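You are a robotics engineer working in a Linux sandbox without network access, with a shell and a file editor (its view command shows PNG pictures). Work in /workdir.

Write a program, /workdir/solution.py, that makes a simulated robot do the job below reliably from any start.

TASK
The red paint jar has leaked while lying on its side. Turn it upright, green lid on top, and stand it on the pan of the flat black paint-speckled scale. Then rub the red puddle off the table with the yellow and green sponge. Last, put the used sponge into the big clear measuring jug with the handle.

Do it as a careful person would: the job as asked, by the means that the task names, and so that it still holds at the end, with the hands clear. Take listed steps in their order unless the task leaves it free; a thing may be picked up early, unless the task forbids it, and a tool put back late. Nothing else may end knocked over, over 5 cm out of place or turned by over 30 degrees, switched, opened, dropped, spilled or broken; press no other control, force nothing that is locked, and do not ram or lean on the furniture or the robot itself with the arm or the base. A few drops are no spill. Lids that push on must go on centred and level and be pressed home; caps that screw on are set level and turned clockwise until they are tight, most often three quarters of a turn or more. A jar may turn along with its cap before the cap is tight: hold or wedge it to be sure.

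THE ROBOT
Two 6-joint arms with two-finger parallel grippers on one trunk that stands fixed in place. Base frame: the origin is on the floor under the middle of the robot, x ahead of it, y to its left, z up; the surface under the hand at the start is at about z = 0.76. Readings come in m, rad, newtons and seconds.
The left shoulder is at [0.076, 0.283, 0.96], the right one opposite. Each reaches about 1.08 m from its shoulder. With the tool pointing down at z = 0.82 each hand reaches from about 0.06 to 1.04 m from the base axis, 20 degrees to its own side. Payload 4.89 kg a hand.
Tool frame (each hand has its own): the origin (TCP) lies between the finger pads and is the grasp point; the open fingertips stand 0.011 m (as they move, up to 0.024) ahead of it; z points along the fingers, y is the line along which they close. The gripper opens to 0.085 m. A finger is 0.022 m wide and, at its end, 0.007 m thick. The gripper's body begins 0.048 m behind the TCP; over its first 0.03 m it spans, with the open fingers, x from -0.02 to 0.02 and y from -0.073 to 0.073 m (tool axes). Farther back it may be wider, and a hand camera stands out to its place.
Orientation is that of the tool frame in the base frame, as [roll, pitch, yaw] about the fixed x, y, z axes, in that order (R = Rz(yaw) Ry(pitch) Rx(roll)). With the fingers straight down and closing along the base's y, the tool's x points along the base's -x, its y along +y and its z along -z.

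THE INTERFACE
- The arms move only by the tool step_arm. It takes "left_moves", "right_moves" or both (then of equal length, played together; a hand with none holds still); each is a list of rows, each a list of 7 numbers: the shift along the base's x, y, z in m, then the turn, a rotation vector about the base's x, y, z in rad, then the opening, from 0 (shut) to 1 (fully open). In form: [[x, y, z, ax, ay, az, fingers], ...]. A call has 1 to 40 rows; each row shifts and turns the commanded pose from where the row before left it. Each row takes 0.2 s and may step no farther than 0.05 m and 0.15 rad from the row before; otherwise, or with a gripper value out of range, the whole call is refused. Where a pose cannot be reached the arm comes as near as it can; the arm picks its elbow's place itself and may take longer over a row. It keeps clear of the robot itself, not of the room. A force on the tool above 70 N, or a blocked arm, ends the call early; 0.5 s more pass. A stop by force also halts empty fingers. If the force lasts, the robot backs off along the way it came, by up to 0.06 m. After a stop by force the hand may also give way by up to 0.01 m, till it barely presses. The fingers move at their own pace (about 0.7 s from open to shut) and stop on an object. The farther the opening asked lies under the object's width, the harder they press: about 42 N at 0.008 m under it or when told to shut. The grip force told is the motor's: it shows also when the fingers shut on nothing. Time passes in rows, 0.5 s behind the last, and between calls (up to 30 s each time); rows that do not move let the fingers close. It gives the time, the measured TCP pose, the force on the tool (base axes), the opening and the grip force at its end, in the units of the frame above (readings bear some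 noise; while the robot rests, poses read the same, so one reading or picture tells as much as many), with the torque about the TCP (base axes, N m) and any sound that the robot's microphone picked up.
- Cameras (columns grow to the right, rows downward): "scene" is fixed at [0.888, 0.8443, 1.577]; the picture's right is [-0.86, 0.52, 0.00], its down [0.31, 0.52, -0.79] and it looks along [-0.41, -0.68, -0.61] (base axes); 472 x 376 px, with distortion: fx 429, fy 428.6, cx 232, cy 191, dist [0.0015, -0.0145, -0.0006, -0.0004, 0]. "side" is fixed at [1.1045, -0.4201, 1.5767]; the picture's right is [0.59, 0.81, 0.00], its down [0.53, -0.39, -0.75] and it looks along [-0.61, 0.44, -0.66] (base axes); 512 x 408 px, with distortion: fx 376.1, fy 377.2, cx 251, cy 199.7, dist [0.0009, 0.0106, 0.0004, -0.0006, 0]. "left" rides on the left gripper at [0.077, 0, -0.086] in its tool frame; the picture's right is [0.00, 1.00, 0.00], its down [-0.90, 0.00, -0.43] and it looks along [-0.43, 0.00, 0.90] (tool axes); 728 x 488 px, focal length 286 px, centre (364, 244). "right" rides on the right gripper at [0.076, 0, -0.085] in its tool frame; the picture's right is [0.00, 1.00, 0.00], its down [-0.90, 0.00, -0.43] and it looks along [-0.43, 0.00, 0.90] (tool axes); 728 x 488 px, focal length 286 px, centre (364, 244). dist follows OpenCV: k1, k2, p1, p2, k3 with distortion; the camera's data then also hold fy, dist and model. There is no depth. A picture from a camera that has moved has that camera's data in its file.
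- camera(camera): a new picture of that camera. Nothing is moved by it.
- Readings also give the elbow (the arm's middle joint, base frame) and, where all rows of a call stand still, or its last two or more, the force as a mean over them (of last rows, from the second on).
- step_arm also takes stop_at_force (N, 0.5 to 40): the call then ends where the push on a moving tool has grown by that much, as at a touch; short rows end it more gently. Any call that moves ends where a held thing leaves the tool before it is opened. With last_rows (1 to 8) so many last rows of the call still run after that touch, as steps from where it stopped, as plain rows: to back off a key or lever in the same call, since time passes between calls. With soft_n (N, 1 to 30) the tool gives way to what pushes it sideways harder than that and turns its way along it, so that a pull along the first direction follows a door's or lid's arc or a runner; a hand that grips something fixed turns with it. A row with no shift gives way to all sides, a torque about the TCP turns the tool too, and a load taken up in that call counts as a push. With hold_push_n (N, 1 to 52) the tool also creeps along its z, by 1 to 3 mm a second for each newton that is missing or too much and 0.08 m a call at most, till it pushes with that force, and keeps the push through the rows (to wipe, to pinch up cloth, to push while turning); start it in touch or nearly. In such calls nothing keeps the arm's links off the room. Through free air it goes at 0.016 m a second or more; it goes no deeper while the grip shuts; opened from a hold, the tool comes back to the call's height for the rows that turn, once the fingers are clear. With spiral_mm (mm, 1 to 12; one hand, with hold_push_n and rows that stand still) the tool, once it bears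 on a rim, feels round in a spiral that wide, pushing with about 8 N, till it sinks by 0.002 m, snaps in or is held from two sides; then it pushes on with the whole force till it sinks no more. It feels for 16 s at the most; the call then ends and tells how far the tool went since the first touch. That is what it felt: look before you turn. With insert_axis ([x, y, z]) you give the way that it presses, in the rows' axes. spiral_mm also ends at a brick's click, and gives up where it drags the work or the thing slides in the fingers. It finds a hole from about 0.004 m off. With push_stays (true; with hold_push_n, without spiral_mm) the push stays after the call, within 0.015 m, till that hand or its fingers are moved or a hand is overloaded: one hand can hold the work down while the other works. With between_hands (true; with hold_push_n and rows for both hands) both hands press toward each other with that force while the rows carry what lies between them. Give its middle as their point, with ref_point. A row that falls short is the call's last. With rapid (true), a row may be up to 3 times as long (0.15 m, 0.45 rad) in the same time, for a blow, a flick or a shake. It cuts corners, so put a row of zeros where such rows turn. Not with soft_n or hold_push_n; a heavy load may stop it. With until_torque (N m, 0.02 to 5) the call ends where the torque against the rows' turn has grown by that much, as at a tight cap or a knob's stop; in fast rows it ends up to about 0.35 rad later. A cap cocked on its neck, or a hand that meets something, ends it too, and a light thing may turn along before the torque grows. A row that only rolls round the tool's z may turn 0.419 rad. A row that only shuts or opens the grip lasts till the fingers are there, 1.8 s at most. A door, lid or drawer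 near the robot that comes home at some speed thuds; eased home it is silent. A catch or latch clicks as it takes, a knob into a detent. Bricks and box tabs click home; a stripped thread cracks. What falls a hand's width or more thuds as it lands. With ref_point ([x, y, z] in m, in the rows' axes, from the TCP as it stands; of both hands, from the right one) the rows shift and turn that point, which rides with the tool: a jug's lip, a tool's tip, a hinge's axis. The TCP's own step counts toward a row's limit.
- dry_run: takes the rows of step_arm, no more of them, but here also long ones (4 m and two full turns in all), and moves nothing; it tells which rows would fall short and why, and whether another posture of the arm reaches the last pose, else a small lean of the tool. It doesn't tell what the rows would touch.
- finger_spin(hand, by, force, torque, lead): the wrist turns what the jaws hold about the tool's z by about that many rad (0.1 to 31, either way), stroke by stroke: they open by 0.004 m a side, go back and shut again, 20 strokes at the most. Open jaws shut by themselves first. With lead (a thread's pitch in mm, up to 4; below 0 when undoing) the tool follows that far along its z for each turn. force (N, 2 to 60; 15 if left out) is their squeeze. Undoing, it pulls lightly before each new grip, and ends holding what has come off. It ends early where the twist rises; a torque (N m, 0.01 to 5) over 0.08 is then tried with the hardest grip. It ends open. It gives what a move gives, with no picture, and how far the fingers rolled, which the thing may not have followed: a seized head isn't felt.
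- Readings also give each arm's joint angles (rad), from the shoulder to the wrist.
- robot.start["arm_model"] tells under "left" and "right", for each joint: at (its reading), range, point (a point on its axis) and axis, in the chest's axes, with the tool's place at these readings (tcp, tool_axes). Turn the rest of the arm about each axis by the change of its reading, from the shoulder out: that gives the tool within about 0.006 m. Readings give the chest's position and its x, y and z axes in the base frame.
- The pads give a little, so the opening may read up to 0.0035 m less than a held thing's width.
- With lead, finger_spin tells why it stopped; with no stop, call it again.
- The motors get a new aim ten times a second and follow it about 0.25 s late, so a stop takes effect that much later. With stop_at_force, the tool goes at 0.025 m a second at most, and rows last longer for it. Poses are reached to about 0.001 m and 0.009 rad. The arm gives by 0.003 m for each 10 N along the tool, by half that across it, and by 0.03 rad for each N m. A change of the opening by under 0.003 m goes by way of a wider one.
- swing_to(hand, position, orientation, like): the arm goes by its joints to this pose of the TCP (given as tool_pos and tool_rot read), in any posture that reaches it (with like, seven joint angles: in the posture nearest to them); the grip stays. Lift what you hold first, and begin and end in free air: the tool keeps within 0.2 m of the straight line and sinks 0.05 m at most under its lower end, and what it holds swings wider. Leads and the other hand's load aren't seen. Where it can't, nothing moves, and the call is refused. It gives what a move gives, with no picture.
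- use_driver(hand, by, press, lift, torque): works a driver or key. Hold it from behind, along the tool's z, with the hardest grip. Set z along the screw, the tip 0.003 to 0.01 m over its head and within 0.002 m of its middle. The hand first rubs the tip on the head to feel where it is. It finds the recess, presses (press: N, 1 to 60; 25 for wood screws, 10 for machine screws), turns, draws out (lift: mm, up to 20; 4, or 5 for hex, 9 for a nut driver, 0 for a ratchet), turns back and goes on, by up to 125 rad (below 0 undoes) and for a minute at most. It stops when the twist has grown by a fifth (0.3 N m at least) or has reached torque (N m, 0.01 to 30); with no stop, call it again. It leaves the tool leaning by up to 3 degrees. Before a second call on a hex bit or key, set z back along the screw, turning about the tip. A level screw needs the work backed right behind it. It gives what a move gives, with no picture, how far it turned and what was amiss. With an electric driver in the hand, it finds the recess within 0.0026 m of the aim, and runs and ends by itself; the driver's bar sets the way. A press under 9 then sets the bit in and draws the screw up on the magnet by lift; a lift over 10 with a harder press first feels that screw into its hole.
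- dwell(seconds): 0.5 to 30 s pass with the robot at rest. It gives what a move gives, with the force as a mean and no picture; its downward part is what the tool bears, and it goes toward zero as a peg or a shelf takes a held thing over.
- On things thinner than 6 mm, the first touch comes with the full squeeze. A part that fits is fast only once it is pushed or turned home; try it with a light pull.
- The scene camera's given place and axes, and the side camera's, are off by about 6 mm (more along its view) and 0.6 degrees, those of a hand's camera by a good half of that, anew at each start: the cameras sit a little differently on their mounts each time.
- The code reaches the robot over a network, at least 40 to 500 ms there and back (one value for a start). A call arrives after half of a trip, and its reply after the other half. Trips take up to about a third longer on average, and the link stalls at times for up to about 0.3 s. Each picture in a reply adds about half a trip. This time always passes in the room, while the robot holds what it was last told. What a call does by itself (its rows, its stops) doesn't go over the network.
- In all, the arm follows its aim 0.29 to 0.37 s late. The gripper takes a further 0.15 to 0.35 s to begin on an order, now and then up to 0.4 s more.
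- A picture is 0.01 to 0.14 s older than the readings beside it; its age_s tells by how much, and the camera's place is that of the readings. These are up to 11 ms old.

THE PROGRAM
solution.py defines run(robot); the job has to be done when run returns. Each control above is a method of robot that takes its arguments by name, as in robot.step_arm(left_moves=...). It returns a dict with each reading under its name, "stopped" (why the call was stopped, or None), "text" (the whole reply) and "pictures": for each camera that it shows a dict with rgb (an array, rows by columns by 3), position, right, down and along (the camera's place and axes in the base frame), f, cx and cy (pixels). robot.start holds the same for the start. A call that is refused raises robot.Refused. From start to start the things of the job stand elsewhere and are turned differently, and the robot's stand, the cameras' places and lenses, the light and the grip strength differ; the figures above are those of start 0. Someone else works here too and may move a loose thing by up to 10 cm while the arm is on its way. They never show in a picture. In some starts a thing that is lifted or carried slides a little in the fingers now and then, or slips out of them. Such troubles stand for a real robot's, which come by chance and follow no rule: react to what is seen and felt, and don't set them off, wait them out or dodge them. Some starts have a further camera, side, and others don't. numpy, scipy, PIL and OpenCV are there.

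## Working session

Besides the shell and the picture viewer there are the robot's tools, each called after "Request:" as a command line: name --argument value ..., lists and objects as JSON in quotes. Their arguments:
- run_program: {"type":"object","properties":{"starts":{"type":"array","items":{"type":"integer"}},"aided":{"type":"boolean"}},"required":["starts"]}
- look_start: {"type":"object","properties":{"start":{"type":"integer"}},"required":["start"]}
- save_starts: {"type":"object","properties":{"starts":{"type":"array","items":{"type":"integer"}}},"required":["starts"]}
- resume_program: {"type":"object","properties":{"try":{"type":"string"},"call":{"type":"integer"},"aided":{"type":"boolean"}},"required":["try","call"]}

Start 0 reads:
t: 0.0
left_tool_pos: [0.5574, 0.3439, 1.1723]
left_tool_rot: [3.141, 0.0, 3.141]
left_ft_force: [0.0, 0.6, -0.1]
left_ft_torque: [0.01, 0.0, -0.01]
left_gripper_width: 0.085
left_gripper_force: 0.1
left_joint angles: [-0.117, -0.014, 0.0, 1.51, 1.496, 1.571, -0.117]
left_elbow: [0.0538, 0.4092, 1.3845]
right_tool_pos: [0.5682, -0.2457, 1.1864]
right_tool_rot: [3.141, 0.0, 3.142]
right_ft_force: [-0.5, 0.5, 0.0]
right_ft_torque: [0.0, 0.0, 0.01]
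right_gripper_width: 0.0853
right_gripper_force: 0.0
right_joint angles: [0.077, 0.072, 0.0, 1.384, 1.457, 1.571, 0.077]
right_elbow: [0.0891, -0.4084, 1.3829]
chest position: [-0.0, 0.0001, 0.96]
chest axes: [[1.0, 0.0004, 0.0], [-0.0004, 1.0, 0.0], [0.0, 0.0, 1.0]]
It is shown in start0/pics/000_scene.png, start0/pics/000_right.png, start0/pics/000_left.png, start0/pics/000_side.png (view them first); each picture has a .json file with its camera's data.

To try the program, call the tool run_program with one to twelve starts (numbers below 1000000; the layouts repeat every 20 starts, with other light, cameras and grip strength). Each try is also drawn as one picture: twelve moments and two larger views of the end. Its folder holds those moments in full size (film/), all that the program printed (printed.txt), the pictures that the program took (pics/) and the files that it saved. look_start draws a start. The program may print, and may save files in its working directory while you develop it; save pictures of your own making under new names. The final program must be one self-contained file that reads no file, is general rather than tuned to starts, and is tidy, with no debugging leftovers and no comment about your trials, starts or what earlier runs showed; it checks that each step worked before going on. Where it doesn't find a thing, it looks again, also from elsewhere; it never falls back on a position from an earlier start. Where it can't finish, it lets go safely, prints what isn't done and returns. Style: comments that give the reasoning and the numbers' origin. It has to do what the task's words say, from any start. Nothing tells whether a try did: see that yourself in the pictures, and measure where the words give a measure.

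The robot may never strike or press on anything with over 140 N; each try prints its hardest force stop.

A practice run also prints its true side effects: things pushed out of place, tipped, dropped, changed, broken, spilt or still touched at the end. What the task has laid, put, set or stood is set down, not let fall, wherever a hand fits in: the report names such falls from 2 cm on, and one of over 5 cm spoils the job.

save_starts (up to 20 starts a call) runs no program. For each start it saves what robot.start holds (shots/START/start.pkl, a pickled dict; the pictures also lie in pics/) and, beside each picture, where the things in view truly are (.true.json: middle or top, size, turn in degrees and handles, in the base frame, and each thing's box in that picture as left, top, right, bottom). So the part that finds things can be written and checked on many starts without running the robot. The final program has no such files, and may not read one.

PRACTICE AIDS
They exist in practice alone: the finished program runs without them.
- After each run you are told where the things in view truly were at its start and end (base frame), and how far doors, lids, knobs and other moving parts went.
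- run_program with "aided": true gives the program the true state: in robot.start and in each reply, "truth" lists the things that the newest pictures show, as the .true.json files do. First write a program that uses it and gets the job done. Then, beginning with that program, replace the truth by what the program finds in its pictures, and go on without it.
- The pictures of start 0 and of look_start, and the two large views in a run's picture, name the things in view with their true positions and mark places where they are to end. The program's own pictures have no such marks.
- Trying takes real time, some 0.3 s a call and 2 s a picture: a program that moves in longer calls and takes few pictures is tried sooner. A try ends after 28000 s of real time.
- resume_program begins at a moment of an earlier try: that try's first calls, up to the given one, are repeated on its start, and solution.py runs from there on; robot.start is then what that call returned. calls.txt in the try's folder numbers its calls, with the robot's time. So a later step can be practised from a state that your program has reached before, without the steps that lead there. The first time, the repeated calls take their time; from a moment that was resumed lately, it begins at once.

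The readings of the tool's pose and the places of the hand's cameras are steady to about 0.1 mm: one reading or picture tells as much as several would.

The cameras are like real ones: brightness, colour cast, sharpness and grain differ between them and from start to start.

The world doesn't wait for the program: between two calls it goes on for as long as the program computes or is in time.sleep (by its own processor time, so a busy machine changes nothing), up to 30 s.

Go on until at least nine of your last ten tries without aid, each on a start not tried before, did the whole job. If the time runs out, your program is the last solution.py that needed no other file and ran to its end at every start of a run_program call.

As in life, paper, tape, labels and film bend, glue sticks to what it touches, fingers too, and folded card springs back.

```bash
cd /workdir; ls -laR . | head -50; cat start0/pics/*.json; nproc; free -g; python3 -c "import cv2, scipy, numpy, sys; print(cv2.__version__, scipy.__version__, numpy.__version__, sys.version)"; pip list 2>/dev/null
```

```text
.:
total 16
drwxr-xr-x  4 agent agent 4096 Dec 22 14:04 .
drwxr-xr-x 22 root  root  4096 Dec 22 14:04 ..
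drwxr-xr-x  2 agent agent 4096 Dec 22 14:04 pics
drwxr-xr-x  3 agent agent 4096 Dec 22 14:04 start0

./pics:
total 8
drwxr-xr-x 2 agent agent 4096 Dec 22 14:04 .
drwxr-xr-x 4 agent agent 4096 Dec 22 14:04 ..

./start0:
total 12
drwxr-xr-x 3 agent agent 4096 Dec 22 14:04 .
drwxr-xr-x 4 agent agent 4096 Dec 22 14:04 ..
drwxr-xr-x 2 agent agent 4096 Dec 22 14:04 pics

./start0/pics:
total 1516
drwxr-xr-x 2 agent agent   4096 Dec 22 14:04 .
drwxr-xr-x 3 agent agent   4096 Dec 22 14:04 ..
-rw-r--r-- 1 agent agent    192 Jan  1  1970 000_left.json
-rw-r--r-- 1 agent agent 474130 Jan  1  1970 000_left.png
-rw-r--r-- 1 agent agent    196 Jan  1  1970 000_right.json
-rw-r--r-- 1 agent agent 500829 Jan  1  1970 000_right.png
-rw-r--r-- 1 agent agent    274 Jan  1  1970 000_scene.json
-rw-r--r-- 1 agent agent 253943 Jan  1  1970 000_scene.png
-rw-r--r-- 1 agent agent    275 Jan  1  1970 000_side.json
-rw-r--r-- 1 agent agent 292692 Jan  1  1970 000_side.png
{"position": [0.48, 0.344, 1.2578], "right": [-0.0005, 1.0, 0.0002], "down": [0.9032, 0.0004, 0.4292], "along": [0.4292, 0.0003, -0.9032], "f": 285.7, "cx": 364.0, "cy": 244.0, "age_s": 0.027}{"position": [0.4918, -0.2463, 1.2706], "right": [-0.0006, 1.0, 0.0004], "down": [0.9031, 0.0003, 0.4294], "along": [0.4294, 0.0006, -0.9031], "f": 285.7, "cx": 364.0, "cy": 244.0, "age_s": 0.052}{"position": [0.888, 0.8443, 1.577], "right": [-0.8565, 0.5162, 0.0], "down": [0.3134, 0.52, -0.7946], "along": [-0.4101, -0.6805, -0.6072], "f": 429.0, "cx": 232.0, "cy": 191.0, "fy": 428.6, "dist": [0.0015, -0.0145, -0.0006, -0.0004, 0], "model": "radial", "age_s": 0.109}{"position": [1.1045, -0.4201, 1.5767], "right": [0.5876, 0.8091, 0.0], "down": [0.5308, -0.3855, -0.7548], "along": [-0.6107, 0.4435, -0.656], "f": 376.1, "cx": 251.0, "cy": 199.7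, "fy": 377.2, "dist": [0.0009, 0.0106, 0.0004, -0.0006, 0], "model": "radial", "age_s": 0.069}2
               total        used        free      shared  buff/cache   available
Mem:               3           0           3           0           0           3
Swap:              0           0           0
4.12.0 1.16.1 2.3.5 3.13.15 (main, Aug  5 2026, 12:25:43) [GCC 15.3.0]
```

View /workdir/start0/pics/000_scene.png

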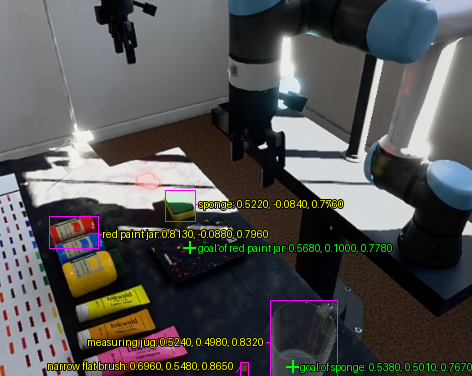

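View /workdir/start0/pics/000_right.png

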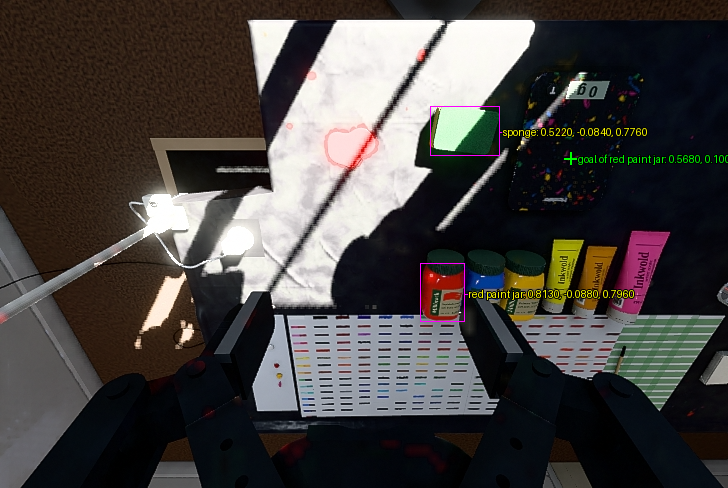

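View /workdir/start0/pics/000_left.png

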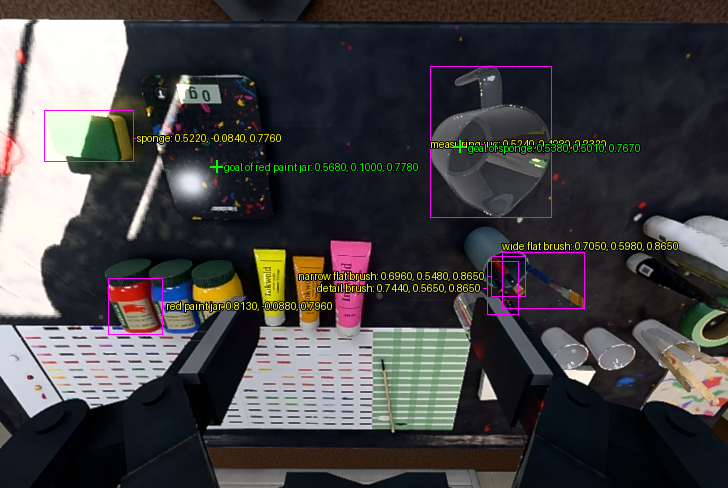

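View /workdir/start0/pics/000_side.png

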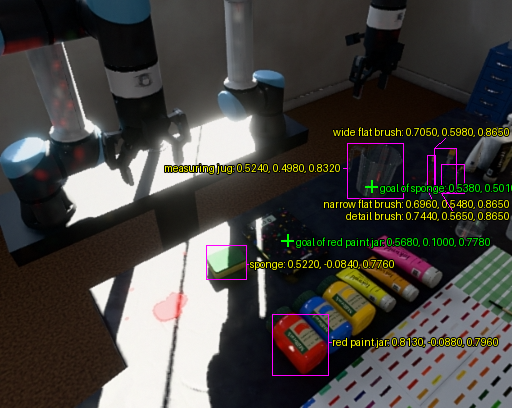

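Request:
save_starts --starts '[0,1,2,3,4,5,6,7,8,9,10,11,12,13,14,15,16,17,18,19]'

```text
shots/0: start.pkl, pics/000_scene.true.json, pics/000_right.true.json, pics/000_left.true.json, pics/000_side.true.json
shots/1: start.pkl, pics/000_scene.true.json, pics/000_right.true.json, pics/000_left.true.json, pics/000_side.true.json
shots/2: start.pkl, pics/000_scene.true.json, pics/000_right.true.json, pics/000_left.true.json, pics/000_side.true.json
shots/3: start.pkl, pics/000_scene.true.json, pics/000_right.true.json, pics/000_left.true.json, pics/000_side.true.json
shots/4: start.pkl, pics/000_scene.true.json, pics/000_right.true.json, pics/000_left.true.json, pics/000_side.true.json
shots/5: start.pkl, pics/000_scene.true.json, pics/000_right.true.json, pics/000_left.true.json, pics/000_side.true.json
shots/6: start.pkl, pics/000_scene.true.json, pics/000_right.true.json, pics/000_left.true.json, pics/000_side.true.json
shots/7: start.pkl, pics/000_scene.true.json, pics/000_right.true.json, pics/000_left.true.json, pics/000_side.true.json
shots/8: start.pkl, pics/000_scene.true.json, pics/000_right.true.json, pics/000_left.true.json, pics/000_side.true.json
shots/9: start.pkl, pics/000_scene.true.json, pics/000_right.true.json, pics/000_left.true.json, pics/000_side.true.json
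shots/10: start.pkl, pics/000_scene.true.json, pics/000_right.true.json, pics/000_left.true.json, pics/000_side.true.json
shots/11: start.pkl, pics/000_scene.true.json, pics/000_right.true.json, pics/000_left.true.json, pics/000_side.true.json
shots/12: start.pkl, pics/000_scene.true.json, pics/000_right.true.json, pics/000_left.true.json, pics/000_side.true.json
shots/13: start.pkl, pics/000_scene.true.json, pics/000_right.true.json, pics/000_left.true.json, pics/000_side.true.json
shots/14: start.pkl, pics/000_scene.true.json, pics/000_right.true.json, pics/000_left.true.json, pics/000_side.true.json
shots/15: start.pkl, pics/000_scene.true.json, pics/000_right.true.json, pics/000_left.true.json, pics/000_side.true.json
shots/16: start.pkl, pics/000_scene.true.json, pics/000_right.true.json, pics/000_left.true.json, pics/000_side.true.json
shots/17: start.pkl, pics/000_scene.true.json, pics/000_right.true.json, pics/000_left.true.json, pics/000_side.true.json
shots/18: start.pkl, pics/000_scene.true.json, pics/000_right.true.json, pics/000_left.true.json, pics/000_side.true.json
shots/19: start.pkl, pics/000_scene.true.json, pics/000_right.true.json, pics/000_left.true.json, pics/000_side.true.json
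```

```bash
cd /workdir; ls -R shots/0 shots/1; cat shots/0/pics/*.true.json; python3 -c "
import pickle
d=pickle.load(open('shots/0/start.pkl','rb'))
for k,v in d.items():
    if k=='pictures':
        for c,p in v.items(): print(c,{a:(b if a!='rgb' else b.shape) for a,b in p.items()})
    else: print(k,repr(v))
"
```

```text
shots/0:
pics
start.pkl

shots/0/pics:
000_left.json
000_left.png
000_left.true.json
000_right.json
000_right.png
000_right.true.json
000_scene.json
000_scene.png
000_scene.true.json
000_side.json
000_side.png
000_side.true.json

shots/1:
pics
start.pkl

shots/1/pics:
000_left.json
000_left.png
000_left.true.json
000_right.json
000_right.png
000_right.true.json
000_scene.json
000_scene.png
000_scene.true.json
000_side.json
000_side.png
000_side.true.json
{"time_s": 0.0, "things": [{"name": "red paint jar", "centre": [0.813, -0.088, 0.796], "size": [0.074, 0.072, 0.126], "yaw": 90.0, "tilt": 90, "foot_top_z": [0.76, 0.832], "box": [108, 278, 162, 334]}, {"name": "paint scale pan", "top": [0.568, 0.1, 0.778], "size": [0.146, 0.14], "yaw": -90.0}, {"name": "sponge", "centre": [0.522, -0.084, 0.776], "corners": [[0.487, -0.125, 0.789], [0.547, -0.132, 0.763], [0.557, -0.043, 0.763], [0.497, -0.036, 0.763]], "top_z": 0.792, "box": [44, 110, 133, 161]}, {"name": "measuring jug", "centre": [0.524, 0.498, 0.832], "size": [0.173, 0.12, 0.145], "yaw": -166.0, "tilt": 0, "foot_top_z": [0.76, 0.905], "handles": [[0.446, 0.479, 0.84]], "box": [430, 66, 551, 217]}, {"name": "narrow flat brush", "centre": [0.696, 0.548, 0.865], "size": [0.011, 0.011, 0.2], "yaw": -40.0, "tilt": 170, "foot_top_z": [0.765, 0.964], "box": [491, 256, 525, 296]}, {"name": "wide flat brush", "centre": [0.705, 0.598, 0.865], "size": [0.016, 0.011, 0.2], "yaw": -160.0, "tilt": 170, "foot_top_z":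 [0.765, 0.964], "box": [502, 252, 584, 308]}, {"name": "detail brush", "centre": [0.744, 0.565, 0.865], "size": [0.011, 0.011, 0.2], "yaw": 80.0, "tilt": 170, "foot_top_z": [0.765, 0.964], "box": [487, 261, 518, 314]}]}{"time_s": 0.0, "things": [{"name": "red paint jar", "centre": [0.813, -0.088, 0.796], "size": [0.074, 0.072, 0.126], "yaw": 90.0, "tilt": 90, "foot_top_z": [0.76, 0.832], "box": [420, 263, 464, 321]}, {"name": "paint scale pan", "top": [0.568, 0.1, 0.778], "size": [0.146, 0.14], "yaw": -90.0}, {"name": "sponge", "centre": [0.522, -0.084, 0.776], "corners": [[0.487, -0.125, 0.789], [0.547, -0.132, 0.763], [0.557, -0.043, 0.763], [0.497, -0.036, 0.763]], "top_z": 0.792, "box": [430, 106, 499, 155]}, {"name": "measuring jug", "centre": [0.524, 0.498, 0.832], "size": [0.173, 0.12, 0.145], "yaw": -166.0, "tilt": 0, "foot_top_z": [0.76, 0.905], "handles": [[0.446, 0.479, 0.84]]}, {"name": "narrow flat brush", "centre": [0.696, 0.548, 0.865], "size": [0.011, 0.011, 0.2], "yaw": -40.0, "tilt": 170, "foot_top_z": [0.765, 0.964]}, {"name": "wide flat brush", "centre": [0.705, 0.598, 0.865], "size": [0.016, 0.011, 0.2], "yaw": -160.0, "tilt": 170, "foot_top_z": [0.765, 0.964]}, {"name": "detail brush", "centre": [0.744, 0.565, 0.865], "size": [0.011, 0.011, 0.2], "yaw": 80.0, "tilt": 170, "foot_top_z": [0.765, 0.964]}]}{"time_s": 0.0, "things": [{"name": "red paint jar", "centre": [0.813, -0.088, 0.796], "size": [0.074, 0.072, 0.126], "yaw": 90.0, "tilt": 90, "foot_top_z": [0.76, 0.832], "box": [49, 216, 98, 248]}, {"name": "paint scale pan", "top": [0.568, 0.1, 0.778], "size": [0.146, 0.14], "yaw": -90.0}, {"name": "sponge", "centre": [0.522, -0.084, 0.776], "corners": [[0.487, -0.125, 0.789], [0.547, -0.132, 0.763], [0.557, -0.043, 0.763], [0.497, -0.036, 0.763]],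 "top_z": 0.792, "box": [165, 190, 195, 221]}, {"name": "measuring jug", "centre": [0.524, 0.498, 0.832], "size": [0.173, 0.12, 0.145], "yaw": -166.0, "tilt": 0, "foot_top_z": [0.76, 0.905], "handles": [[0.446, 0.479, 0.84]], "box": [270, 300, 337, 385]}, {"name": "narrow flat brush", "centre": [0.696, 0.548, 0.865], "size": [0.011, 0.011, 0.2], "yaw": -40.0, "tilt": 170, "foot_top_z": [0.765, 0.964], "box": [240, 362, 248, 385]}, {"name": "wide flat brush", "centre": [0.705, 0.598, 0.865], "size": [0.016, 0.011, 0.2], "yaw": -160.0, "tilt": 170, "foot_top_z": [0.765, 0.964]}, {"name": "detail brush", "centre": [0.744, 0.565, 0.865], "size": [0.011, 0.011, 0.2], "yaw": 80.0, "tilt": 170, "foot_top_z": [0.765, 0.964]}]}{"time_s": 0.0, "things": [{"name": "red paint jar", "centre": [0.813, -0.088, 0.796], "size": [0.074, 0.072, 0.126], "yaw": 90.0, "tilt": 90, "foot_top_z": [0.76, 0.832], "box": [272, 314, 328, 375]}, {"name": "paint scale pan", "top": [0.568, 0.1, 0.778], "size": [0.146, 0.14], "yaw": -90.0}, {"name": "sponge", "centre": [0.522, -0.084, 0.776], "corners": [[0.487, -0.125, 0.789], [0.547, -0.132, 0.763], [0.557, -0.043, 0.763], [0.497, -0.036, 0.763]], "top_z": 0.792, "box": [206, 245, 246, 279]}, {"name": "measuring jug", "centre": [0.524, 0.498, 0.832], "size": [0.173, 0.12, 0.145], "yaw": -166.0, "tilt": 0, "foot_top_z": [0.76, 0.905], "handles": [[0.446, 0.479, 0.84]], "box": [347, 143, 403, 198]}, {"name": "narrow flat brush", "centre": [0.696, 0.548, 0.865], "size": [0.011, 0.011, 0.2], "yaw": -40.0, "tilt": 170, "foot_top_z": [0.765, 0.964], "box": [427, 155, 435, 189]}, {"name": "wide flat brush", "centre": [0.705, 0.598, 0.865], "size": [0.016, 0.011, 0.2], "yaw": -160.0, "tilt": 170, "foot_top_z": [0.765, 0.964], "box": [434, 148, 456, 192]}, {"name":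 "detail brush", "centre": [0.744, 0.565, 0.865], "size": [0.011, 0.011, 0.2], "yaw": 80.0, "tilt": 170, "foot_top_z": [0.765, 0.964], "box": [441, 164, 464, 193]}]}stopped None
text 't: 0.0\nleft_tool_pos: [0.5574, 0.3439, 1.1723]\nleft_tool_rot: [3.141, 0.0, 3.141]\nleft_ft_force: [0.0, 0.6, -0.1]\nleft_ft_torque: [0.01, 0.0, -0.01]\nleft_gripper_width: 0.085\nleft_gripper_force: 0.1\nleft_joint angles: [-0.117, -0.014, 0.0, 1.51, 1.496, 1.571, -0.117]\nleft_elbow: [0.0538, 0.4092, 1.3845]\nright_tool_pos: [0.5682, -0.2457, 1.1864]\nright_tool_rot: [3.141, 0.0, 3.142]\nright_ft_force: [-0.5, 0.5, 0.0]\nright_ft_torque: [0.0, 0.0, 0.01]\nright_gripper_width: 0.0853\nright_gripper_force: 0.0\nright_joint angles: [0.077, 0.072, 0.0, 1.384, 1.457, 1.571, 0.077]\nright_elbow: [0.0891, -0.4084, 1.3829]\nchest position: [-0.0, 0.0001, 0.96]\nchest axes: [[1.0, 0.0004, 0.0], [-0.0004, 1.0, 0.0], [0.0, 0.0, 1.0]]'
t 0.0
left_tool_pos [0.5574, 0.3439, 1.1723]
left_tool_rot [3.141, 0.0, 3.141]
left_ft_force [0.0, 0.6, -0.1]
left_ft_torque [0.01, 0.0, -0.01]
left_gripper_width 0.085
left_gripper_force 0.1
left_joint angles [-0.117, -0.014, 0.0, 1.51, 1.496, 1.571, -0.117]
left_elbow [0.0538, 0.4092, 1.3845]
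right_tool_pos [0.5682, -0.2457, 1.1864]
right_tool_rot [3.141, 0.0, 3.142]
right_ft_force [-0.5, 0.5, 0.0]
right_ft_torque [0.0, 0.0, 0.01]
right_gripper_width 0.0853
right_gripper_force 0.0
right_joint angles [0.077, 0.072, 0.0, 1.384, 1.457, 1.571, 0.077]
right_elbow [0.0891, -0.4084, 1.3829]
chest position [-0.0, 0.0001, 0.96]
chest axes [[1.0, 0.0004, 0.0], [-0.0004, 1.0, 0.0], [0.0, 0.0, 1.0]]
scene {'position': array([0.888 , 0.8443, 1.577 ]), 'right': array([-0.8565,  0.5162,  0.    ]), 'down': array([ 0.3134,  0.52  , -0.7946]), 'along': array([-0.4101, -0.6805, -0.6072]), 'f': 429.0, 'cx': 232.0, 'cy': 191.0, 'fy': 428.6, 'dist': array([ 0.0015, -0.0145, -0.0006, -0.0004,  0.    ]), 'model': 'radial', 'age_s': 0.109, 'rgb': (376, 472, 3)}
right {'position': array([ 0.4918, -0.2463,  1.2706]), 'right': array([-6.e-04,  1.e+00,  4.e-04]), 'down': array([9.031e-01, 3.000e-04, 4.294e-01]), 'along': array([ 4.294e-01,  6.000e-04, -9.031e-01]), 'f': 285.7, 'cx': 364.0, 'cy': 244.0, 'age_s': 0.052, 'rgb': (488, 728, 3)}
left {'position': array([0.48  , 0.344 , 1.2578]), 'right': array([-5.e-04,  1.e+00,  2.e-04]), 'down': array([9.032e-01, 4.000e-04, 4.292e-01]), 'along': array([ 4.292e-01,  3.000e-04, -9.032e-01]), 'f': 285.7, 'cx': 364.0, 'cy': 244.0, 'age_s': 0.027, 'rgb': (488, 728, 3)}
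side {'position': array([ 1.1045, -0.4201,  1.5767]), 'right': array([0.5876, 0.8091, 0.    ]), 'down': array([ 0.5308, -0.3855, -0.7548]), 'along': array([-0.6107,  0.4435, -0.656 ]), 'f': 376.1, 'cx': 251.0, 'cy': 199.7, 'fy': 377.2, 'dist': array([ 0.0009,  0.0106,  0.0004, -0.0006,  0.    ]), 'model': 'radial', 'age_s': 0.069, 'rgb': (408, 512, 3)}
arm_model {'left': {'at': [-0.11711, -0.01379, 0.0, 1.51006, 1.49645, 1.5708, -0.11676], 'range': [[-2.96706, 2.96706], [-1.65806, 1.95477], [0.0, 0.0], [0.03491, 2.86234], [-1.15192, 4.76475], [-2.96706, 2.96706], [-3.05433, 3.05433]], 'point': [[0.06, 0.42, 0.0], [0.0761, 0.2829, 0.0], [0.0761, 0.2829, 0.0], [0.055, 0.4124, 0.425], [0.4433, 0.4581, 0.4541], [0.4581, 0.3319, 0.4541], [0.5574, 0.3436, 0.3542]], 'axis': [[0.0, 0.0, -1.0], [-0.1169, 0.9931, 0.0], [0.0, 0.0, 0.0], [-0.1169, 0.9931, 0.0], [0.1169, -0.9931, 0.0], [0.9931, 0.1169, 0.0001], [-0.0001, 0.0, 1.0]], 'slides': [False, False, False, False, False, False, False], 'tcp': [0.5574, 0.3436, 0.2121], 'tool_axes': [[-1.0, -0.0005, -0.0001], [-0.0005, 1.0, 0.0], [0.0001, 0.0, -1.0]]}, 'right': {'at': [0.07749, 0.07191, 0.0, 1.38422, 1.45648, 1.57045, 0.07714], 'range': [[-2.96706, 2.96706], [-1.65806, 1.95477], [0.0, 0.0], [0.03491, 2.86234], [-1.15192, 4.76475], [-2.96706, 2.96706], [-3.05433, 3.05433]], 'point': [[0.06, -0.42, 0.0], [0.0493, -0.2824, 0.0], [0.0493, -0.2824, 0.0], [0.0899, -0.4107, 0.4239], [0.4782, -0.3805, 0.4687], [0.4683, -0.2539, 0.4687], [0.5681, -0.2461, 0.3688]], 'axis': [[0.0, 0.0, 1.0], [-0.0775, 0.997, 0.0], [0.0, 0.0, 0.0], [-0.0775, 0.997, 0.0], [0.0775, -0.997, 0.0], [-0.997, -0.0775, -0.0004], [0.0004, 0.0004, -1.0]], 'slides': [False, False, False, False, False, False, False], 'tcp': [0.5681, -0.246, 0.2267], 'tool_axes': [[-1.0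, -0.0004, -0.0004], [-0.0004, 1.0, 0.0004], [0.0004, 0.0004, -1.0]]}}
```

```bash
cd /workdir; mkdir -p dev; cat > dev/summ.py <<'E'
import json,pickle,glob,sys
for s in range(20):
    d=pickle.load(open(f'shots/{s}/start.pkl','rb'))
    th={}
    for f in glob.glob(f'shots/{s}/pics/*.true.json'):
        for t in json.load(open(f))['things']: th[t['name']]=t
    print('==',s,[k for k in d if isinstance(d[k],dict)], d['left_tool_pos'],d['right_tool_pos'],d['left_tool_rot'],d['right_tool_rot'],d['chest position'],d['chest axes'][0])
    for n in th:
        if 'brush' in n: continue
        print('   ',{k:v for k,v in th[n].items() if k!='box'})
E
python3 dev/summ.py
```

```text
== 0 ['pictures', 'arm_model'] [0.5574, 0.3439, 1.1723] [0.5682, -0.2457, 1.1864] [3.141, 0.0, 3.141] [3.141, 0.0, 3.142] [-0.0, 0.0001, 0.96] [1.0, 0.0004, 0.0]
    {'name': 'red paint jar', 'centre': [0.813, -0.088, 0.796], 'size': [0.074, 0.072, 0.126], 'yaw': 90.0, 'tilt': 90, 'foot_top_z': [0.76, 0.832]}
    {'name': 'paint scale pan', 'top': [0.568, 0.1, 0.778], 'size': [0.146, 0.14], 'yaw': -90.0}
    {'name': 'sponge', 'centre': [0.522, -0.084, 0.776], 'corners': [[0.487, -0.125, 0.789], [0.547, -0.132, 0.763], [0.557, -0.043, 0.763], [0.497, -0.036, 0.763]], 'top_z': 0.792}
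    {'name': 'measuring jug', 'centre': [0.524, 0.498, 0.832], 'size': [0.173, 0.12, 0.145], 'yaw': -166.0, 'tilt': 0, 'foot_top_z': [0.76, 0.905], 'handles': [[0.446, 0.479, 0.84]]}
== 1 ['pictures', 'arm_model'] [0.5287, 0.1857, 1.1657] [0.517, -0.2163, 1.1196] [-3.141, 0.0, -3.142] [3.141, 0.0, 3.142] [0.0002, 0.0, 0.96] [1.0, 0.0, 0.0]
    {'name': 'red paint jar', 'centre': [0.863, -0.089, 0.796], 'size': [0.074, 0.072, 0.126], 'yaw': 90.0, 'tilt': 90, 'foot_top_z': [0.76, 0.832]}
    {'name': 'paint scale pan', 'top': [0.618, 0.1, 0.778], 'size': [0.146, 0.14], 'yaw': -90.0}
    {'name': 'sponge', 'centre': [0.523, -0.152, 0.776], 'corners': [[0.48, -0.184, 0.763], [0.536, -0.204, 0.763], [0.566, -0.12, 0.777], [0.51, -0.1, 0.763]], 'top_z': 0.792}
    {'name': 'measuring jug', 'centre': [0.615, 0.383, 0.832], 'size': [0.173, 0.12, 0.145], 'yaw': -14.0, 'tilt': 0, 'foot_top_z': [0.76, 0.905], 'handles': [[0.693, 0.364, 0.84]]}
    {'name': 'paint scale', 'centre': [0.6, 0.1, 0.769], 'size': [0.17, 0.22, 0.018], 'yaw': -90.0, 'tilt': 0, 'foot_top_z': [0.76, 0.778]}
    {'name': 'paint scale tare button', 'centre': [0.514, 0.045, 0.779], 'handles': [[0.514, 0.045, 0.781]], 'moves': 'slides', 'axis': [0.0, 0.0, -1.0], 'now': -0.0, 'shut_open': [0.0, 0.002]}
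    {'name': 'paint jar lid', 'centre': [0.807, -0.089, 0.796], 'size': [0.069, 0.068, 0.022], 'yaw': 90.0, 'tilt': 90, 'foot_top_z': [0.762, 0.83]}
== 2 ['pictures', 'arm_model'] [0.4405, 0.1749, 1.2203] [0.5102, -0.2319, 1.1611] [3.141, 0.0, -3.141] [3.142, 0.0, -3.142] [-0.0001, 0.0001, 0.9599] [1.0, 0.0, 0.0]
    {'name': 'red paint jar', 'centre': [0.863, -0.139, 0.796], 'size': [0.074, 0.072, 0.126], 'yaw': 90.0, 'tilt': 90, 'foot_top_z': [0.76, 0.832]}
    {'name': 'paint scale pan', 'top': [0.618, 0.05, 0.778], 'size': [0.146, 0.14], 'yaw': -90.0}
    {'name': 'sponge', 'centre': [0.498, -0.169, 0.776], 'corners': [[0.447, -0.151, 0.763], [0.501, -0.223, 0.763], [0.549, -0.187, 0.763], [0.496, -0.115, 0.777]], 'top_z': 0.792}
    {'name': 'measuring jug', 'centre': [0.509, 0.233, 0.832], 'size': [0.173, 0.12, 0.145], 'yaw': -172.0, 'tilt': 0, 'foot_top_z': [0.76, 0.905], 'handles': [[0.429, 0.221, 0.84]]}
    {'name': 'paint scale tare button', 'centre': [0.514, -0.005, 0.779], 'handles': [[0.514, -0.005, 0.781]], 'moves': 'slides', 'axis': [0.0, 0.0, -1.0], 'now': -0.0, 'shut_open': [0.0, 0.002]}
== 3 ['pictures', 'arm_model'] [0.501, 0.2514, 1.2054] [0.506, -0.2414, 1.1431] [-3.141, 0.0, 3.141] [3.142, 0.0, 3.141] [-0.0, 0.0, 0.9599] [1.0, 0.0, 0.0]
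    {'name': 'red paint jar', 'centre': [0.913, -0.089, 0.796], 'size': [0.074, 0.072, 0.126], 'yaw': 90.0, 'tilt': 90, 'foot_top_z': [0.76, 0.832]}
    {'name': 'paint scale pan', 'top': [0.668, 0.1, 0.778], 'size': [0.146, 0.14], 'yaw': -90.0}
    {'name': 'sponge', 'centre': [0.543, -0.079, 0.776], 'corners': [[0.495, -0.104, 0.763], [0.584, -0.114, 0.789], [0.591, -0.054, 0.763], [0.502, -0.044, 0.763]], 'top_z': 0.792}
    {'name': 'measuring jug', 'centre': [0.55, 0.405, 0.832], 'size': [0.173, 0.12, 0.145], 'yaw': -174.0, 'tilt': 0, 'foot_top_z': [0.76, 0.905], 'handles': [[0.47, 0.397, 0.84]]}
== 4 ['pictures', 'arm_model'] [0.5051, 0.2427, 1.1322] [0.5332, -0.1727, 1.1511] [-3.141, 0.0, -3.141] [3.142, 0.0, 3.142] [-0.0002, -0.0001, 0.9598] [1.0, 0.0, 0.0]
    {'name': 'red paint jar', 'centre': [0.863, -0.089, 0.796], 'size': [0.074, 0.072, 0.126], 'yaw': 90.0, 'tilt': 90, 'foot_top_z': [0.76, 0.832]}
    {'name': 'paint scale pan', 'top': [0.618, 0.1, 0.778], 'size': [0.146, 0.14], 'yaw': -90.0}
    {'name': 'sponge', 'centre': [0.499, -0.144, 0.776], 'corners': [[0.454, -0.114, 0.789], [0.454, -0.174, 0.763], [0.544, -0.174, 0.763], [0.544, -0.114, 0.777]], 'top_z': 0.792}
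    {'name': 'measuring jug', 'centre': [0.582, 0.372, 0.832], 'size': [0.173, 0.12, 0.145], 'yaw': 38.0, 'tilt': 0, 'foot_top_z': [0.76, 0.905], 'handles': [[0.645, 0.422, 0.84]]}
    {'name': 'paint scale', 'centre': [0.6, 0.1, 0.769], 'size': [0.17, 0.22, 0.018], 'yaw': -90.0, 'tilt': 0, 'foot_top_z': [0.76, 0.778]}
    {'name': 'paint scale tare button', 'centre': [0.514, 0.045, 0.779], 'handles': [[0.514, 0.045, 0.781]], 'moves': 'slides', 'axis': [0.0, 0.0, -1.0], 'now': -0.0, 'shut_open': [0.0, 0.002]}
== 5 ['pictures', 'arm_model'] [0.5286, 0.1861, 1.1866] [0.5009, -0.2517, 1.179] [3.141, 0.0, 3.142] [3.141, 0.0, 3.142] [-0.0, 0.0001, 0.9603] [1.0, 0.0, 0.0]
    {'name': 'red paint jar', 'centre': [0.863, -0.089, 0.796], 'size': [0.074, 0.072, 0.126], 'yaw': 90.0, 'tilt': 90, 'foot_top_z': [0.76, 0.832]}
    {'name': 'paint scale pan', 'top': [0.618, 0.1, 0.778], 'size': [0.146, 0.14], 'yaw': -90.0}
    {'name': 'sponge', 'centre': [0.48, -0.235, 0.776], 'corners': [[0.427, -0.243, 0.763], [0.508, -0.281, 0.763], [0.533, -0.227, 0.777], [0.452, -0.189, 0.789]], 'top_z': 0.792}
    {'name': 'measuring jug', 'centre': [0.655, 0.361, 0.832], 'size': [0.173, 0.12, 0.145], 'yaw': -90.0, 'tilt': 0, 'foot_top_z': [0.76, 0.905], 'handles': [[0.655, 0.281, 0.84]]}
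    {'name': 'paint scale', 'centre': [0.6, 0.1, 0.769], 'size': [0.17, 0.22, 0.018], 'yaw': -90.0, 'tilt': 0, 'foot_top_z': [0.76, 0.778]}
    {'name': 'paint scale tare button', 'centre': [0.514, 0.045, 0.779], 'handles': [[0.514, 0.045, 0.781]], 'moves': 'slides', 'axis': [0.0, 0.0, -1.0], 'now': -0.0, 'shut_open': [0.0, 0.002]}
== 6 ['pictures', 'arm_model'] [0.4572, 0.1265, 1.2214] [0.4383, -0.1813, 1.2254] [3.141, 0.0, -3.141] [3.142, 0.002, -3.142] [0.0, 0.0, 0.9599] [1.0, 0.0, 0.0]
    {'name': 'red paint jar', 'centre': [0.863, -0.139, 0.796], 'size': [0.074, 0.072, 0.126], 'yaw': 90.0, 'tilt': 90, 'foot_top_z': [0.76, 0.832]}
    {'name': 'paint scale pan', 'top': [0.618, 0.05, 0.778], 'size': [0.146, 0.14], 'yaw': -90.0}
    {'name': 'sponge', 'centre': [0.61, -0.147, 0.776], 'corners': [[0.566, -0.116, 0.763], [0.598, -0.2, 0.777], [0.654, -0.178, 0.763], [0.622, -0.094, 0.763]], 'top_z': 0.792}
    {'name': 'measuring jug', 'centre': [0.525, 0.422, 0.832], 'size': [0.173, 0.12, 0.145], 'yaw': -81.0, 'tilt': 0, 'foot_top_z': [0.76, 0.905], 'handles': [[0.538, 0.342, 0.84]]}
== 7 ['pictures', 'arm_model'] [0.447, 0.1589, 1.2184] [0.5143, -0.223, 1.1359] [3.142, 0.0, -3.142] [3.142, 0.0, -3.141] [0.0, 0.0, 0.9601] [1.0, 0.0, 0.0]
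    {'name': 'red paint jar', 'centre': [0.813, -0.139, 0.796], 'size': [0.074, 0.072, 0.126], 'yaw': 90.0, 'tilt': 90, 'foot_top_z': [0.76, 0.832]}
    {'name': 'paint scale pan', 'top': [0.568, 0.05, 0.778], 'size': [0.146, 0.14], 'yaw': -90.0}
    {'name': 'sponge', 'centre': [0.445, -0.151, 0.776], 'corners': [[0.408, -0.19, 0.763], [0.467, -0.2, 0.777], [0.482, -0.112, 0.789], [0.423, -0.102, 0.763]], 'top_z': 0.792}
    {'name': 'measuring jug', 'centre': [0.577, 0.33, 0.832], 'size': [0.173, 0.12, 0.145], 'yaw': 115.0, 'tilt': 0, 'foot_top_z': [0.76, 0.905], 'handles': [[0.543, 0.403, 0.84]]}
    {'name': 'paint scale tare button', 'centre': [0.464, -0.005, 0.779], 'handles': [[0.464, -0.005, 0.781]], 'moves': 'slides', 'axis': [0.0, 0.0, -1.0], 'now': -0.0, 'shut_open': [0.0, 0.002]}
    {'name': 'paint jar lid', 'centre': [0.759, -0.061, 0.796], 'size': [0.069, 0.068, 0.022], 'yaw': 90.0, 'tilt': 90, 'foot_top_z': [0.762, 0.83]}
== 8 ['pictures', 'arm_model'] [0.4523, 0.1431, 1.1968] [0.511, -0.2305, 1.1468] [-3.141, 0.0, 3.142] [-3.141, 0.0, -3.141] [0.0001, -0.0, 0.9602] [1.0, 0.0, 0.0]
    {'name': 'red paint jar', 'centre': [0.913, -0.139, 0.796], 'size': [0.074, 0.072, 0.126], 'yaw': 90.0, 'tilt': 90, 'foot_top_z': [0.76, 0.832]}
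    {'name': 'paint scale pan', 'top': [0.668, 0.05, 0.778], 'size': [0.146, 0.14], 'yaw': -90.0}
    {'name': 'sponge', 'centre': [0.501, -0.231, 0.776], 'corners': [[0.461, -0.267, 0.763], [0.519, -0.282, 0.763], [0.541, -0.195, 0.777], [0.483, -0.18, 0.763]], 'top_z': 0.792}
    {'name': 'measuring jug', 'centre': [0.61, 0.321, 0.832], 'size': [0.173, 0.12, 0.145], 'yaw': -67.0, 'tilt': 0, 'foot_top_z': [0.76, 0.905], 'handles': [[0.641, 0.246, 0.84]]}
    {'name': 'paint scale tare button', 'centre': [0.564, -0.005, 0.779], 'handles': [[0.564, -0.005, 0.781]], 'moves': 'slides', 'axis': [0.0, 0.0, -1.0], 'now': -0.0, 'shut_open': [0.0, 0.002]}
== 9 ['pictures', 'arm_model'] [0.523, 0.2017, 1.1845] [0.5245, -0.1977, 1.1231] [-3.142, 0.0, 3.141] [-3.142, 0.0, -3.141] [-0.0002, -0.0001, 0.9599] [1.0, 0.0, 0.0]
    {'name': 'red paint jar', 'centre': [0.863, -0.089, 0.796], 'size': [0.074, 0.072, 0.126], 'yaw': 90.0, 'tilt': 90, 'foot_top_z': [0.76, 0.832]}
    {'name': 'paint scale pan', 'top': [0.618, 0.1, 0.778], 'size': [0.146, 0.14], 'yaw': -90.0}
    {'name': 'sponge', 'centre': [0.52, -0.07, 0.776], 'corners': [[0.482, -0.032, 0.763], [0.5, -0.12, 0.763], [0.558, -0.108, 0.763], [0.54, -0.02, 0.789]], 'top_z': 0.792}
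    {'name': 'measuring jug', 'centre': [0.696, 0.447, 0.832], 'size': [0.173, 0.12, 0.145], 'yaw': -3.0, 'tilt': 0, 'foot_top_z': [0.76, 0.905], 'handles': [[0.776, 0.444, 0.84]]}
    {'name': 'paint scale tare button', 'centre': [0.514, 0.045, 0.779], 'handles': [[0.514, 0.045, 0.781]], 'moves': 'slides', 'axis': [0.0, 0.0, -1.0], 'now': -0.0, 'shut_open': [0.0, 0.002]}
    {'name': 'paint scale', 'centre': [0.6, 0.1, 0.769], 'size': [0.17, 0.22, 0.018], 'yaw': -90.0, 'tilt': 0, 'foot_top_z': [0.76, 0.778]}
    {'name': 'paint jar lid', 'centre': [0.807, -0.089, 0.796], 'size': [0.069, 0.068, 0.022], 'yaw': 90.0, 'tilt': 90, 'foot_top_z': [0.762, 0.83]}
== 10 ['pictures', 'arm_model'] [0.5294, 0.1847, 1.1866] [0.4931, -0.2666, 1.1353] [3.141, 0.0, -3.142] [-3.142, 0.0, -3.142] [0.0001, -0.0001, 0.96] [1.0, 0.0, 0.0]
    {'name': 'red paint jar', 'centre': [0.863, -0.089, 0.796], 'size': [0.074, 0.072, 0.126], 'yaw': 90.0, 'tilt': 90, 'foot_top_z': [0.76, 0.832]}
    {'name': 'paint scale pan', 'top': [0.618, 0.1, 0.778], 'size': [0.146, 0.14], 'yaw': -90.0}
    {'name': 'sponge', 'centre': [0.641, -0.137, 0.776], 'corners': [[0.601, -0.101, 0.763], [0.624, -0.188, 0.789], [0.681, -0.173, 0.763], [0.658, -0.086, 0.763]], 'top_z': 0.792}
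    {'name': 'measuring jug', 'centre': [0.596, 0.375, 0.832], 'size': [0.173, 0.12, 0.145], 'yaw': 137.0, 'tilt': 0, 'foot_top_z': [0.76, 0.905], 'handles': [[0.537, 0.429, 0.84]]}
    {'name': 'paint scale', 'centre': [0.6, 0.1, 0.769], 'size': [0.17, 0.22, 0.018], 'yaw': -90.0, 'tilt': 0, 'foot_top_z': [0.76, 0.778]}
    {'name': 'paint scale tare button', 'centre': [0.514, 0.045, 0.779], 'handles': [[0.514, 0.045, 0.781]], 'moves': 'slides', 'axis': [0.0, 0.0, -1.0], 'now': -0.0, 'shut_open': [0.0, 0.002]}
== 11 ['pictures', 'arm_model'] [0.5101, 0.2323, 1.1878] [0.5096, -0.2335, 1.2192] [-3.142, 0.0, -3.142] [-3.141, 0.0, 3.142] [-0.0, -0.0002, 0.9601] [1.0, 0.0, 0.0]
    {'name': 'red paint jar', 'centre': [0.863, -0.139, 0.796], 'size': [0.074, 0.072, 0.126], 'yaw': 90.0, 'tilt': 90, 'foot_top_z': [0.76, 0.832]}
    {'name': 'paint scale pan', 'top': [0.618, 0.05, 0.778], 'size': [0.146, 0.14], 'yaw': -90.0}
    {'name': 'sponge', 'centre': [0.482, -0.218, 0.776], 'corners': [[0.45, -0.262, 0.763], [0.51, -0.264, 0.763], [0.514, -0.175, 0.777], [0.454, -0.172, 0.763]], 'top_z': 0.792}
    {'name': 'measuring jug', 'centre': [0.482, 0.433, 0.832], 'size': [0.173, 0.12, 0.145], 'yaw': -90.0, 'tilt': 0, 'foot_top_z': [0.76, 0.905], 'handles': [[0.481, 0.353, 0.84]]}
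== 12 ['pictures', 'arm_model'] [0.496, 0.2607, 1.2138] [0.5224, -0.2031, 1.1783] [-3.142, 0.0, -3.141] [-3.142, 0.0, 3.141] [-0.0001, -0.0002, 0.9599] [1.0, 0.0, 0.0]
    {'name': 'red paint jar', 'centre': [0.863, -0.089, 0.796], 'size': [0.074, 0.072, 0.126], 'yaw': 90.0, 'tilt': 90, 'foot_top_z': [0.76, 0.832]}
    {'name': 'paint scale pan', 'top': [0.618, 0.1, 0.778], 'size': [0.146, 0.14], 'yaw': -90.0}
    {'name': 'sponge', 'centre': [0.615, -0.139, 0.776], 'corners': [[0.561, -0.137, 0.763], [0.634, -0.19, 0.763], [0.669, -0.141, 0.763], [0.596, -0.088, 0.789]], 'top_z': 0.792}
    {'name': 'measuring jug', 'centre': [0.62, 0.342, 0.832], 'size': [0.173, 0.12, 0.145], 'yaw': -24.0, 'tilt': 0, 'foot_top_z': [0.76, 0.905], 'handles': [[0.694, 0.31, 0.84]]}
== 13 ['pictures', 'arm_model'] [0.4923, 0.2682, 1.1584] [0.6035, -0.2332, 1.1377] [3.141, 0.0, -3.142] [3.142, 0.0, 3.141] [0.0002, 0.0001, 0.96] [1.0, 0.0, 0.0]
    {'name': 'red paint jar', 'centre': [0.863, -0.039, 0.796], 'size': [0.074, 0.072, 0.126], 'yaw': 90.0, 'tilt': 90, 'foot_top_z': [0.76, 0.832]}
    {'name': 'paint scale pan', 'top': [0.618, 0.15, 0.778], 'size': [0.146, 0.14], 'yaw': -90.0}
    {'name': 'sponge', 'centre': [0.5, -0.038, 0.776], 'corners': [[0.467, 0.004, 0.763], [0.474, -0.085, 0.763], [0.533, -0.08, 0.763], [0.527, 0.009, 0.777]], 'top_z': 0.792}
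    {'name': 'measuring jug', 'centre': [0.572, 0.421, 0.832], 'size': [0.173, 0.12, 0.145], 'yaw': 124.0, 'tilt': 0, 'foot_top_z': [0.76, 0.905], 'handles': [[0.527, 0.488, 0.84]]}
    {'name': 'paint scale tare button', 'centre': [0.514, 0.095, 0.779], 'handles': [[0.514, 0.095, 0.781]], 'moves': 'slides', 'axis': [0.0, 0.0, -1.0], 'now': -0.0, 'shut_open': [0.0, 0.002]}
    {'name': 'paint scale', 'centre': [0.6, 0.15, 0.769], 'size': [0.17, 0.22, 0.018], 'yaw': -90.0, 'tilt': 0, 'foot_top_z': [0.76, 0.778]}
    {'name': 'paint jar lid', 'centre': [0.807, -0.039, 0.796], 'size': [0.069, 0.068, 0.022], 'yaw': 90.0, 'tilt': 90, 'foot_top_z': [0.762, 0.83]}
    {'name': 'lamp adapter', 'centre': [0.774, -0.442, 0.782], 'size': [0.036, 0.028, 0.081], 'yaw': 90.0, 'tilt': 0, 'foot_top_z': [0.742, 0.823]}
== 14 ['pictures', 'arm_model'] [0.5146, 0.2221, 1.1887] [0.4865, -0.2786, 1.181] [-3.141, 0.0, -3.142] [-3.141, 0.0, -3.141] [0.0001, -0.0, 0.9598] [1.0, 0.0, 0.0]
    {'name': 'red paint jar', 'centre': [0.863, -0.139, 0.796], 'size': [0.074, 0.072, 0.126], 'yaw': 90.0, 'tilt': 90, 'foot_top_z': [0.76, 0.832]}
    {'name': 'paint scale pan', 'top': [0.618, 0.05, 0.778], 'size': [0.146, 0.14], 'yaw': -90.0}
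    {'name': 'sponge', 'centre': [0.609, -0.137, 0.776], 'corners': [[0.565, -0.169, 0.777], [0.622, -0.189, 0.763], [0.653, -0.105, 0.763], [0.596, -0.085, 0.763]], 'top_z': 0.792}
    {'name': 'measuring jug', 'centre': [0.54, 0.324, 0.832], 'size': [0.173, 0.12, 0.145], 'yaw': -3.0, 'tilt': 0, 'foot_top_z': [0.76, 0.905], 'handles': [[0.62, 0.321, 0.84]]}
== 15 ['pictures', 'arm_model'] [0.5788, 0.2912, 1.1492] [0.4543, -0.1364, 1.1997] [-3.141, 0.0, -3.141] [-3.141, 0.0, -3.141] [0.0, 0.0001, 0.9598] [1.0, 0.0, 0.0]
    {'name': 'red paint jar', 'centre': [0.863, -0.089, 0.796], 'size': [0.074, 0.072, 0.126], 'yaw': 90.0, 'tilt': 90, 'foot_top_z': [0.76, 0.832]}
    {'name': 'paint scale pan', 'top': [0.618, 0.1, 0.778], 'size': [0.146, 0.14], 'yaw': -90.0}
    {'name': 'sponge', 'centre': [0.519, -0.142, 0.776], 'corners': [[0.478, -0.107, 0.763], [0.503, -0.193, 0.777], [0.56, -0.177, 0.763], [0.535, -0.091, 0.763]], 'top_z': 0.792}
    {'name': 'measuring jug', 'centre': [0.542, 0.516, 0.832], 'size': [0.173, 0.12, 0.145], 'yaw': 169.0, 'tilt': 0, 'foot_top_z': [0.76, 0.905], 'handles': [[0.463, 0.531, 0.84]]}
    {'name': 'paint scale', 'centre': [0.6, 0.1, 0.769], 'size': [0.17, 0.22, 0.018], 'yaw': -90.0, 'tilt': 0, 'foot_top_z': [0.76, 0.778]}
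    {'name': 'paint scale tare button', 'centre': [0.514, 0.045, 0.779], 'handles': [[0.514, 0.045, 0.781]], 'moves': 'slides', 'axis': [0.0, 0.0, -1.0], 'now': -0.0, 'shut_open': [0.0, 0.002]}
== 16 ['pictures', 'arm_model'] [0.5188, 0.2121, 1.1983] [0.4538, -0.1377, 1.2128] [-3.142, 0.0, 3.141] [-3.141, 0.0, 3.142] [-0.0001, -0.0001, 0.96] [1.0, 0.0, 0.0]
    {'name': 'red paint jar', 'centre': [0.813, -0.089, 0.796], 'size': [0.074, 0.072, 0.126], 'yaw': 90.0, 'tilt': 90, 'foot_top_z': [0.76, 0.832]}
    {'name': 'paint scale pan', 'top': [0.568, 0.1, 0.778], 'size': [0.146, 0.14], 'yaw': -90.0}
    {'name': 'sponge', 'centre': [0.524, -0.08, 0.776], 'corners': [[0.471, -0.068, 0.777], [0.533, -0.133, 0.763], [0.577, -0.092, 0.777], [0.515, -0.027, 0.789]], 'top_z': 0.792}
    {'name': 'measuring jug', 'centre': [0.436, 0.406, 0.832], 'size': [0.173, 0.12, 0.145], 'yaw': 65.0, 'tilt': 0, 'foot_top_z': [0.76, 0.905], 'handles': [[0.47, 0.479, 0.84]]}
    {'name': 'paint scale', 'centre': [0.55, 0.1, 0.769], 'size': [0.17, 0.22, 0.018], 'yaw': -90.0, 'tilt': 0, 'foot_top_z': [0.76, 0.778]}
== 17 ['pictures', 'arm_model'] [0.5191, 0.2117, 1.163] [0.5128, -0.2265, 1.1509] [-3.141, 0.0, 3.142] [3.142, 0.0, 3.141] [-0.0001, -0.0001, 0.9602] [1.0, 0.0, 0.0]
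    {'name': 'red paint jar', 'centre': [0.813, -0.089, 0.796], 'size': [0.074, 0.072, 0.126], 'yaw': 90.0, 'tilt': 90, 'foot_top_z': [0.76, 0.832]}
    {'name': 'paint scale pan', 'top': [0.568, 0.1, 0.778], 'size': [0.146, 0.14], 'yaw': -90.0}
    {'name': 'sponge', 'centre': [0.432, -0.327, 0.776], 'corners': [[0.392, -0.291, 0.777], [0.414, -0.378, 0.789], [0.472, -0.363, 0.763], [0.45, -0.276, 0.763]], 'top_z': 0.792}
    {'name': 'measuring jug', 'centre': [0.462, 0.487, 0.832], 'size': [0.173, 0.12, 0.145], 'yaw': 162.0, 'tilt': 0, 'foot_top_z': [0.76, 0.905], 'handles': [[0.385, 0.512, 0.84]]}
    {'name': 'paint scale', 'centre': [0.55, 0.1, 0.769], 'size': [0.17, 0.22, 0.018], 'yaw': -90.0, 'tilt': 0, 'foot_top_z': [0.76, 0.778]}
    {'name': 'paint scale tare button', 'centre': [0.464, 0.045, 0.779], 'handles': [[0.464, 0.045, 0.781]], 'moves': 'slides', 'axis': [0.0, 0.0, -1.0], 'now': -0.0, 'shut_open': [0.0, 0.002]}
    {'name': 'paint jar lid', 'centre': [0.757, -0.089, 0.796], 'size': [0.069, 0.068, 0.022], 'yaw': 90.0, 'tilt': 90, 'foot_top_z': [0.762, 0.83]}
== 18 ['pictures', 'arm_model'] [0.4483, 0.1547, 1.2017] [0.4836, -0.2832, 1.2204] [-3.141, 0.0, -3.142] [3.142, 0.0, 3.141] [0.0001, 0.0001, 0.96] [1.0, 0.0, 0.0]
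    {'name': 'red paint jar', 'centre': [0.813, -0.139, 0.796], 'size': [0.074, 0.072, 0.126], 'yaw': 90.0, 'tilt': 90, 'foot_top_z': [0.76, 0.832]}
    {'name': 'paint scale pan', 'top': [0.568, 0.05, 0.778], 'size': [0.146, 0.14], 'yaw': -90.0}
    {'name': 'sponge', 'centre': [0.422, -0.238, 0.776], 'corners': [[0.392, -0.193, 0.763], [0.392, -0.283, 0.777], [0.452, -0.283, 0.763], [0.452, -0.193, 0.763]], 'top_z': 0.792}
    {'name': 'measuring jug', 'centre': [0.513, 0.486, 0.832], 'size': [0.173, 0.12, 0.145], 'yaw': 136.0, 'tilt': 0, 'foot_top_z': [0.76, 0.905], 'handles': [[0.455, 0.542, 0.84]]}
== 19 ['pictures', 'arm_model'] [0.5143, 0.2229, 1.1242] [0.5413, -0.3036, 1.1949] [-3.141, 0.0, -3.141] [3.141, 0.0, -3.141] [0.0002, 0.0002, 0.9599] [1.0, 0.0, 0.0]
    {'name': 'red paint jar', 'centre': [0.863, -0.089, 0.796], 'size': [0.074, 0.072, 0.126], 'yaw': 90.0, 'tilt': 90, 'foot_top_z': [0.76, 0.832]}
    {'name': 'paint scale pan', 'top': [0.618, 0.1, 0.778], 'size': [0.146, 0.14], 'yaw': -90.0}
    {'name': 'sponge', 'centre': [0.47, -0.22, 0.776], 'corners': [[0.437, -0.263, 0.763], [0.497, -0.267, 0.777], [0.503, -0.177, 0.789], [0.443, -0.173, 0.777]], 'top_z': 0.792}
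    {'name': 'measuring jug', 'centre': [0.571, 0.32, 0.832], 'size': [0.173, 0.12, 0.145], 'yaw': -45.0, 'tilt': 0, 'foot_top_z': [0.76, 0.905], 'handles': [[0.629, 0.263, 0.84]]}
    {'name': 'paint scale', 'centre': [0.6, 0.1, 0.769], 'size': [0.17, 0.22, 0.018], 'yaw': -90.0, 'tilt': 0, 'foot_top_z': [0.76, 0.778]}
    {'name': 'paint scale tare button', 'centre': [0.514, 0.045, 0.779], 'handles': [[0.514, 0.045, 0.781]], 'moves': 'slides', 'axis': [0.0, 0.0, -1.0], 'now': -0.0, 'shut_open': [0.0, 0.002]}
```

```bash
cd /workdir; cat > dev/mont.py <<'E'
import pickle,cv2,numpy as np,sys
for g in range(7):
    rows=[]
    for s in range(g*3,min(g*3+3,20)):
        d=pickle.load(open(f'shots/{s}/start.pkl','rb'))
        im=np.hstack([d['right']['rgb'],d['left']['rgb']])[:440,:,::-1].copy()
        cv2.putText(im,str(s),(5,25),0,0.9,(0,255,255),2)
        rows.append(im)
    cv2.imwrite(f'dev/m{g}.png',np.vstack(rows))
E
python3 dev/mont.py
```

```text
Traceback (most recent call last):
  File "/workdir/dev/mont.py", line 6, in <module>
    im=np.hstack([d['right']['rgb'],d['left']['rgb']])[:440,:,::-1].copy()
                  ~^^^^^^^^^
KeyError: 'right'
```

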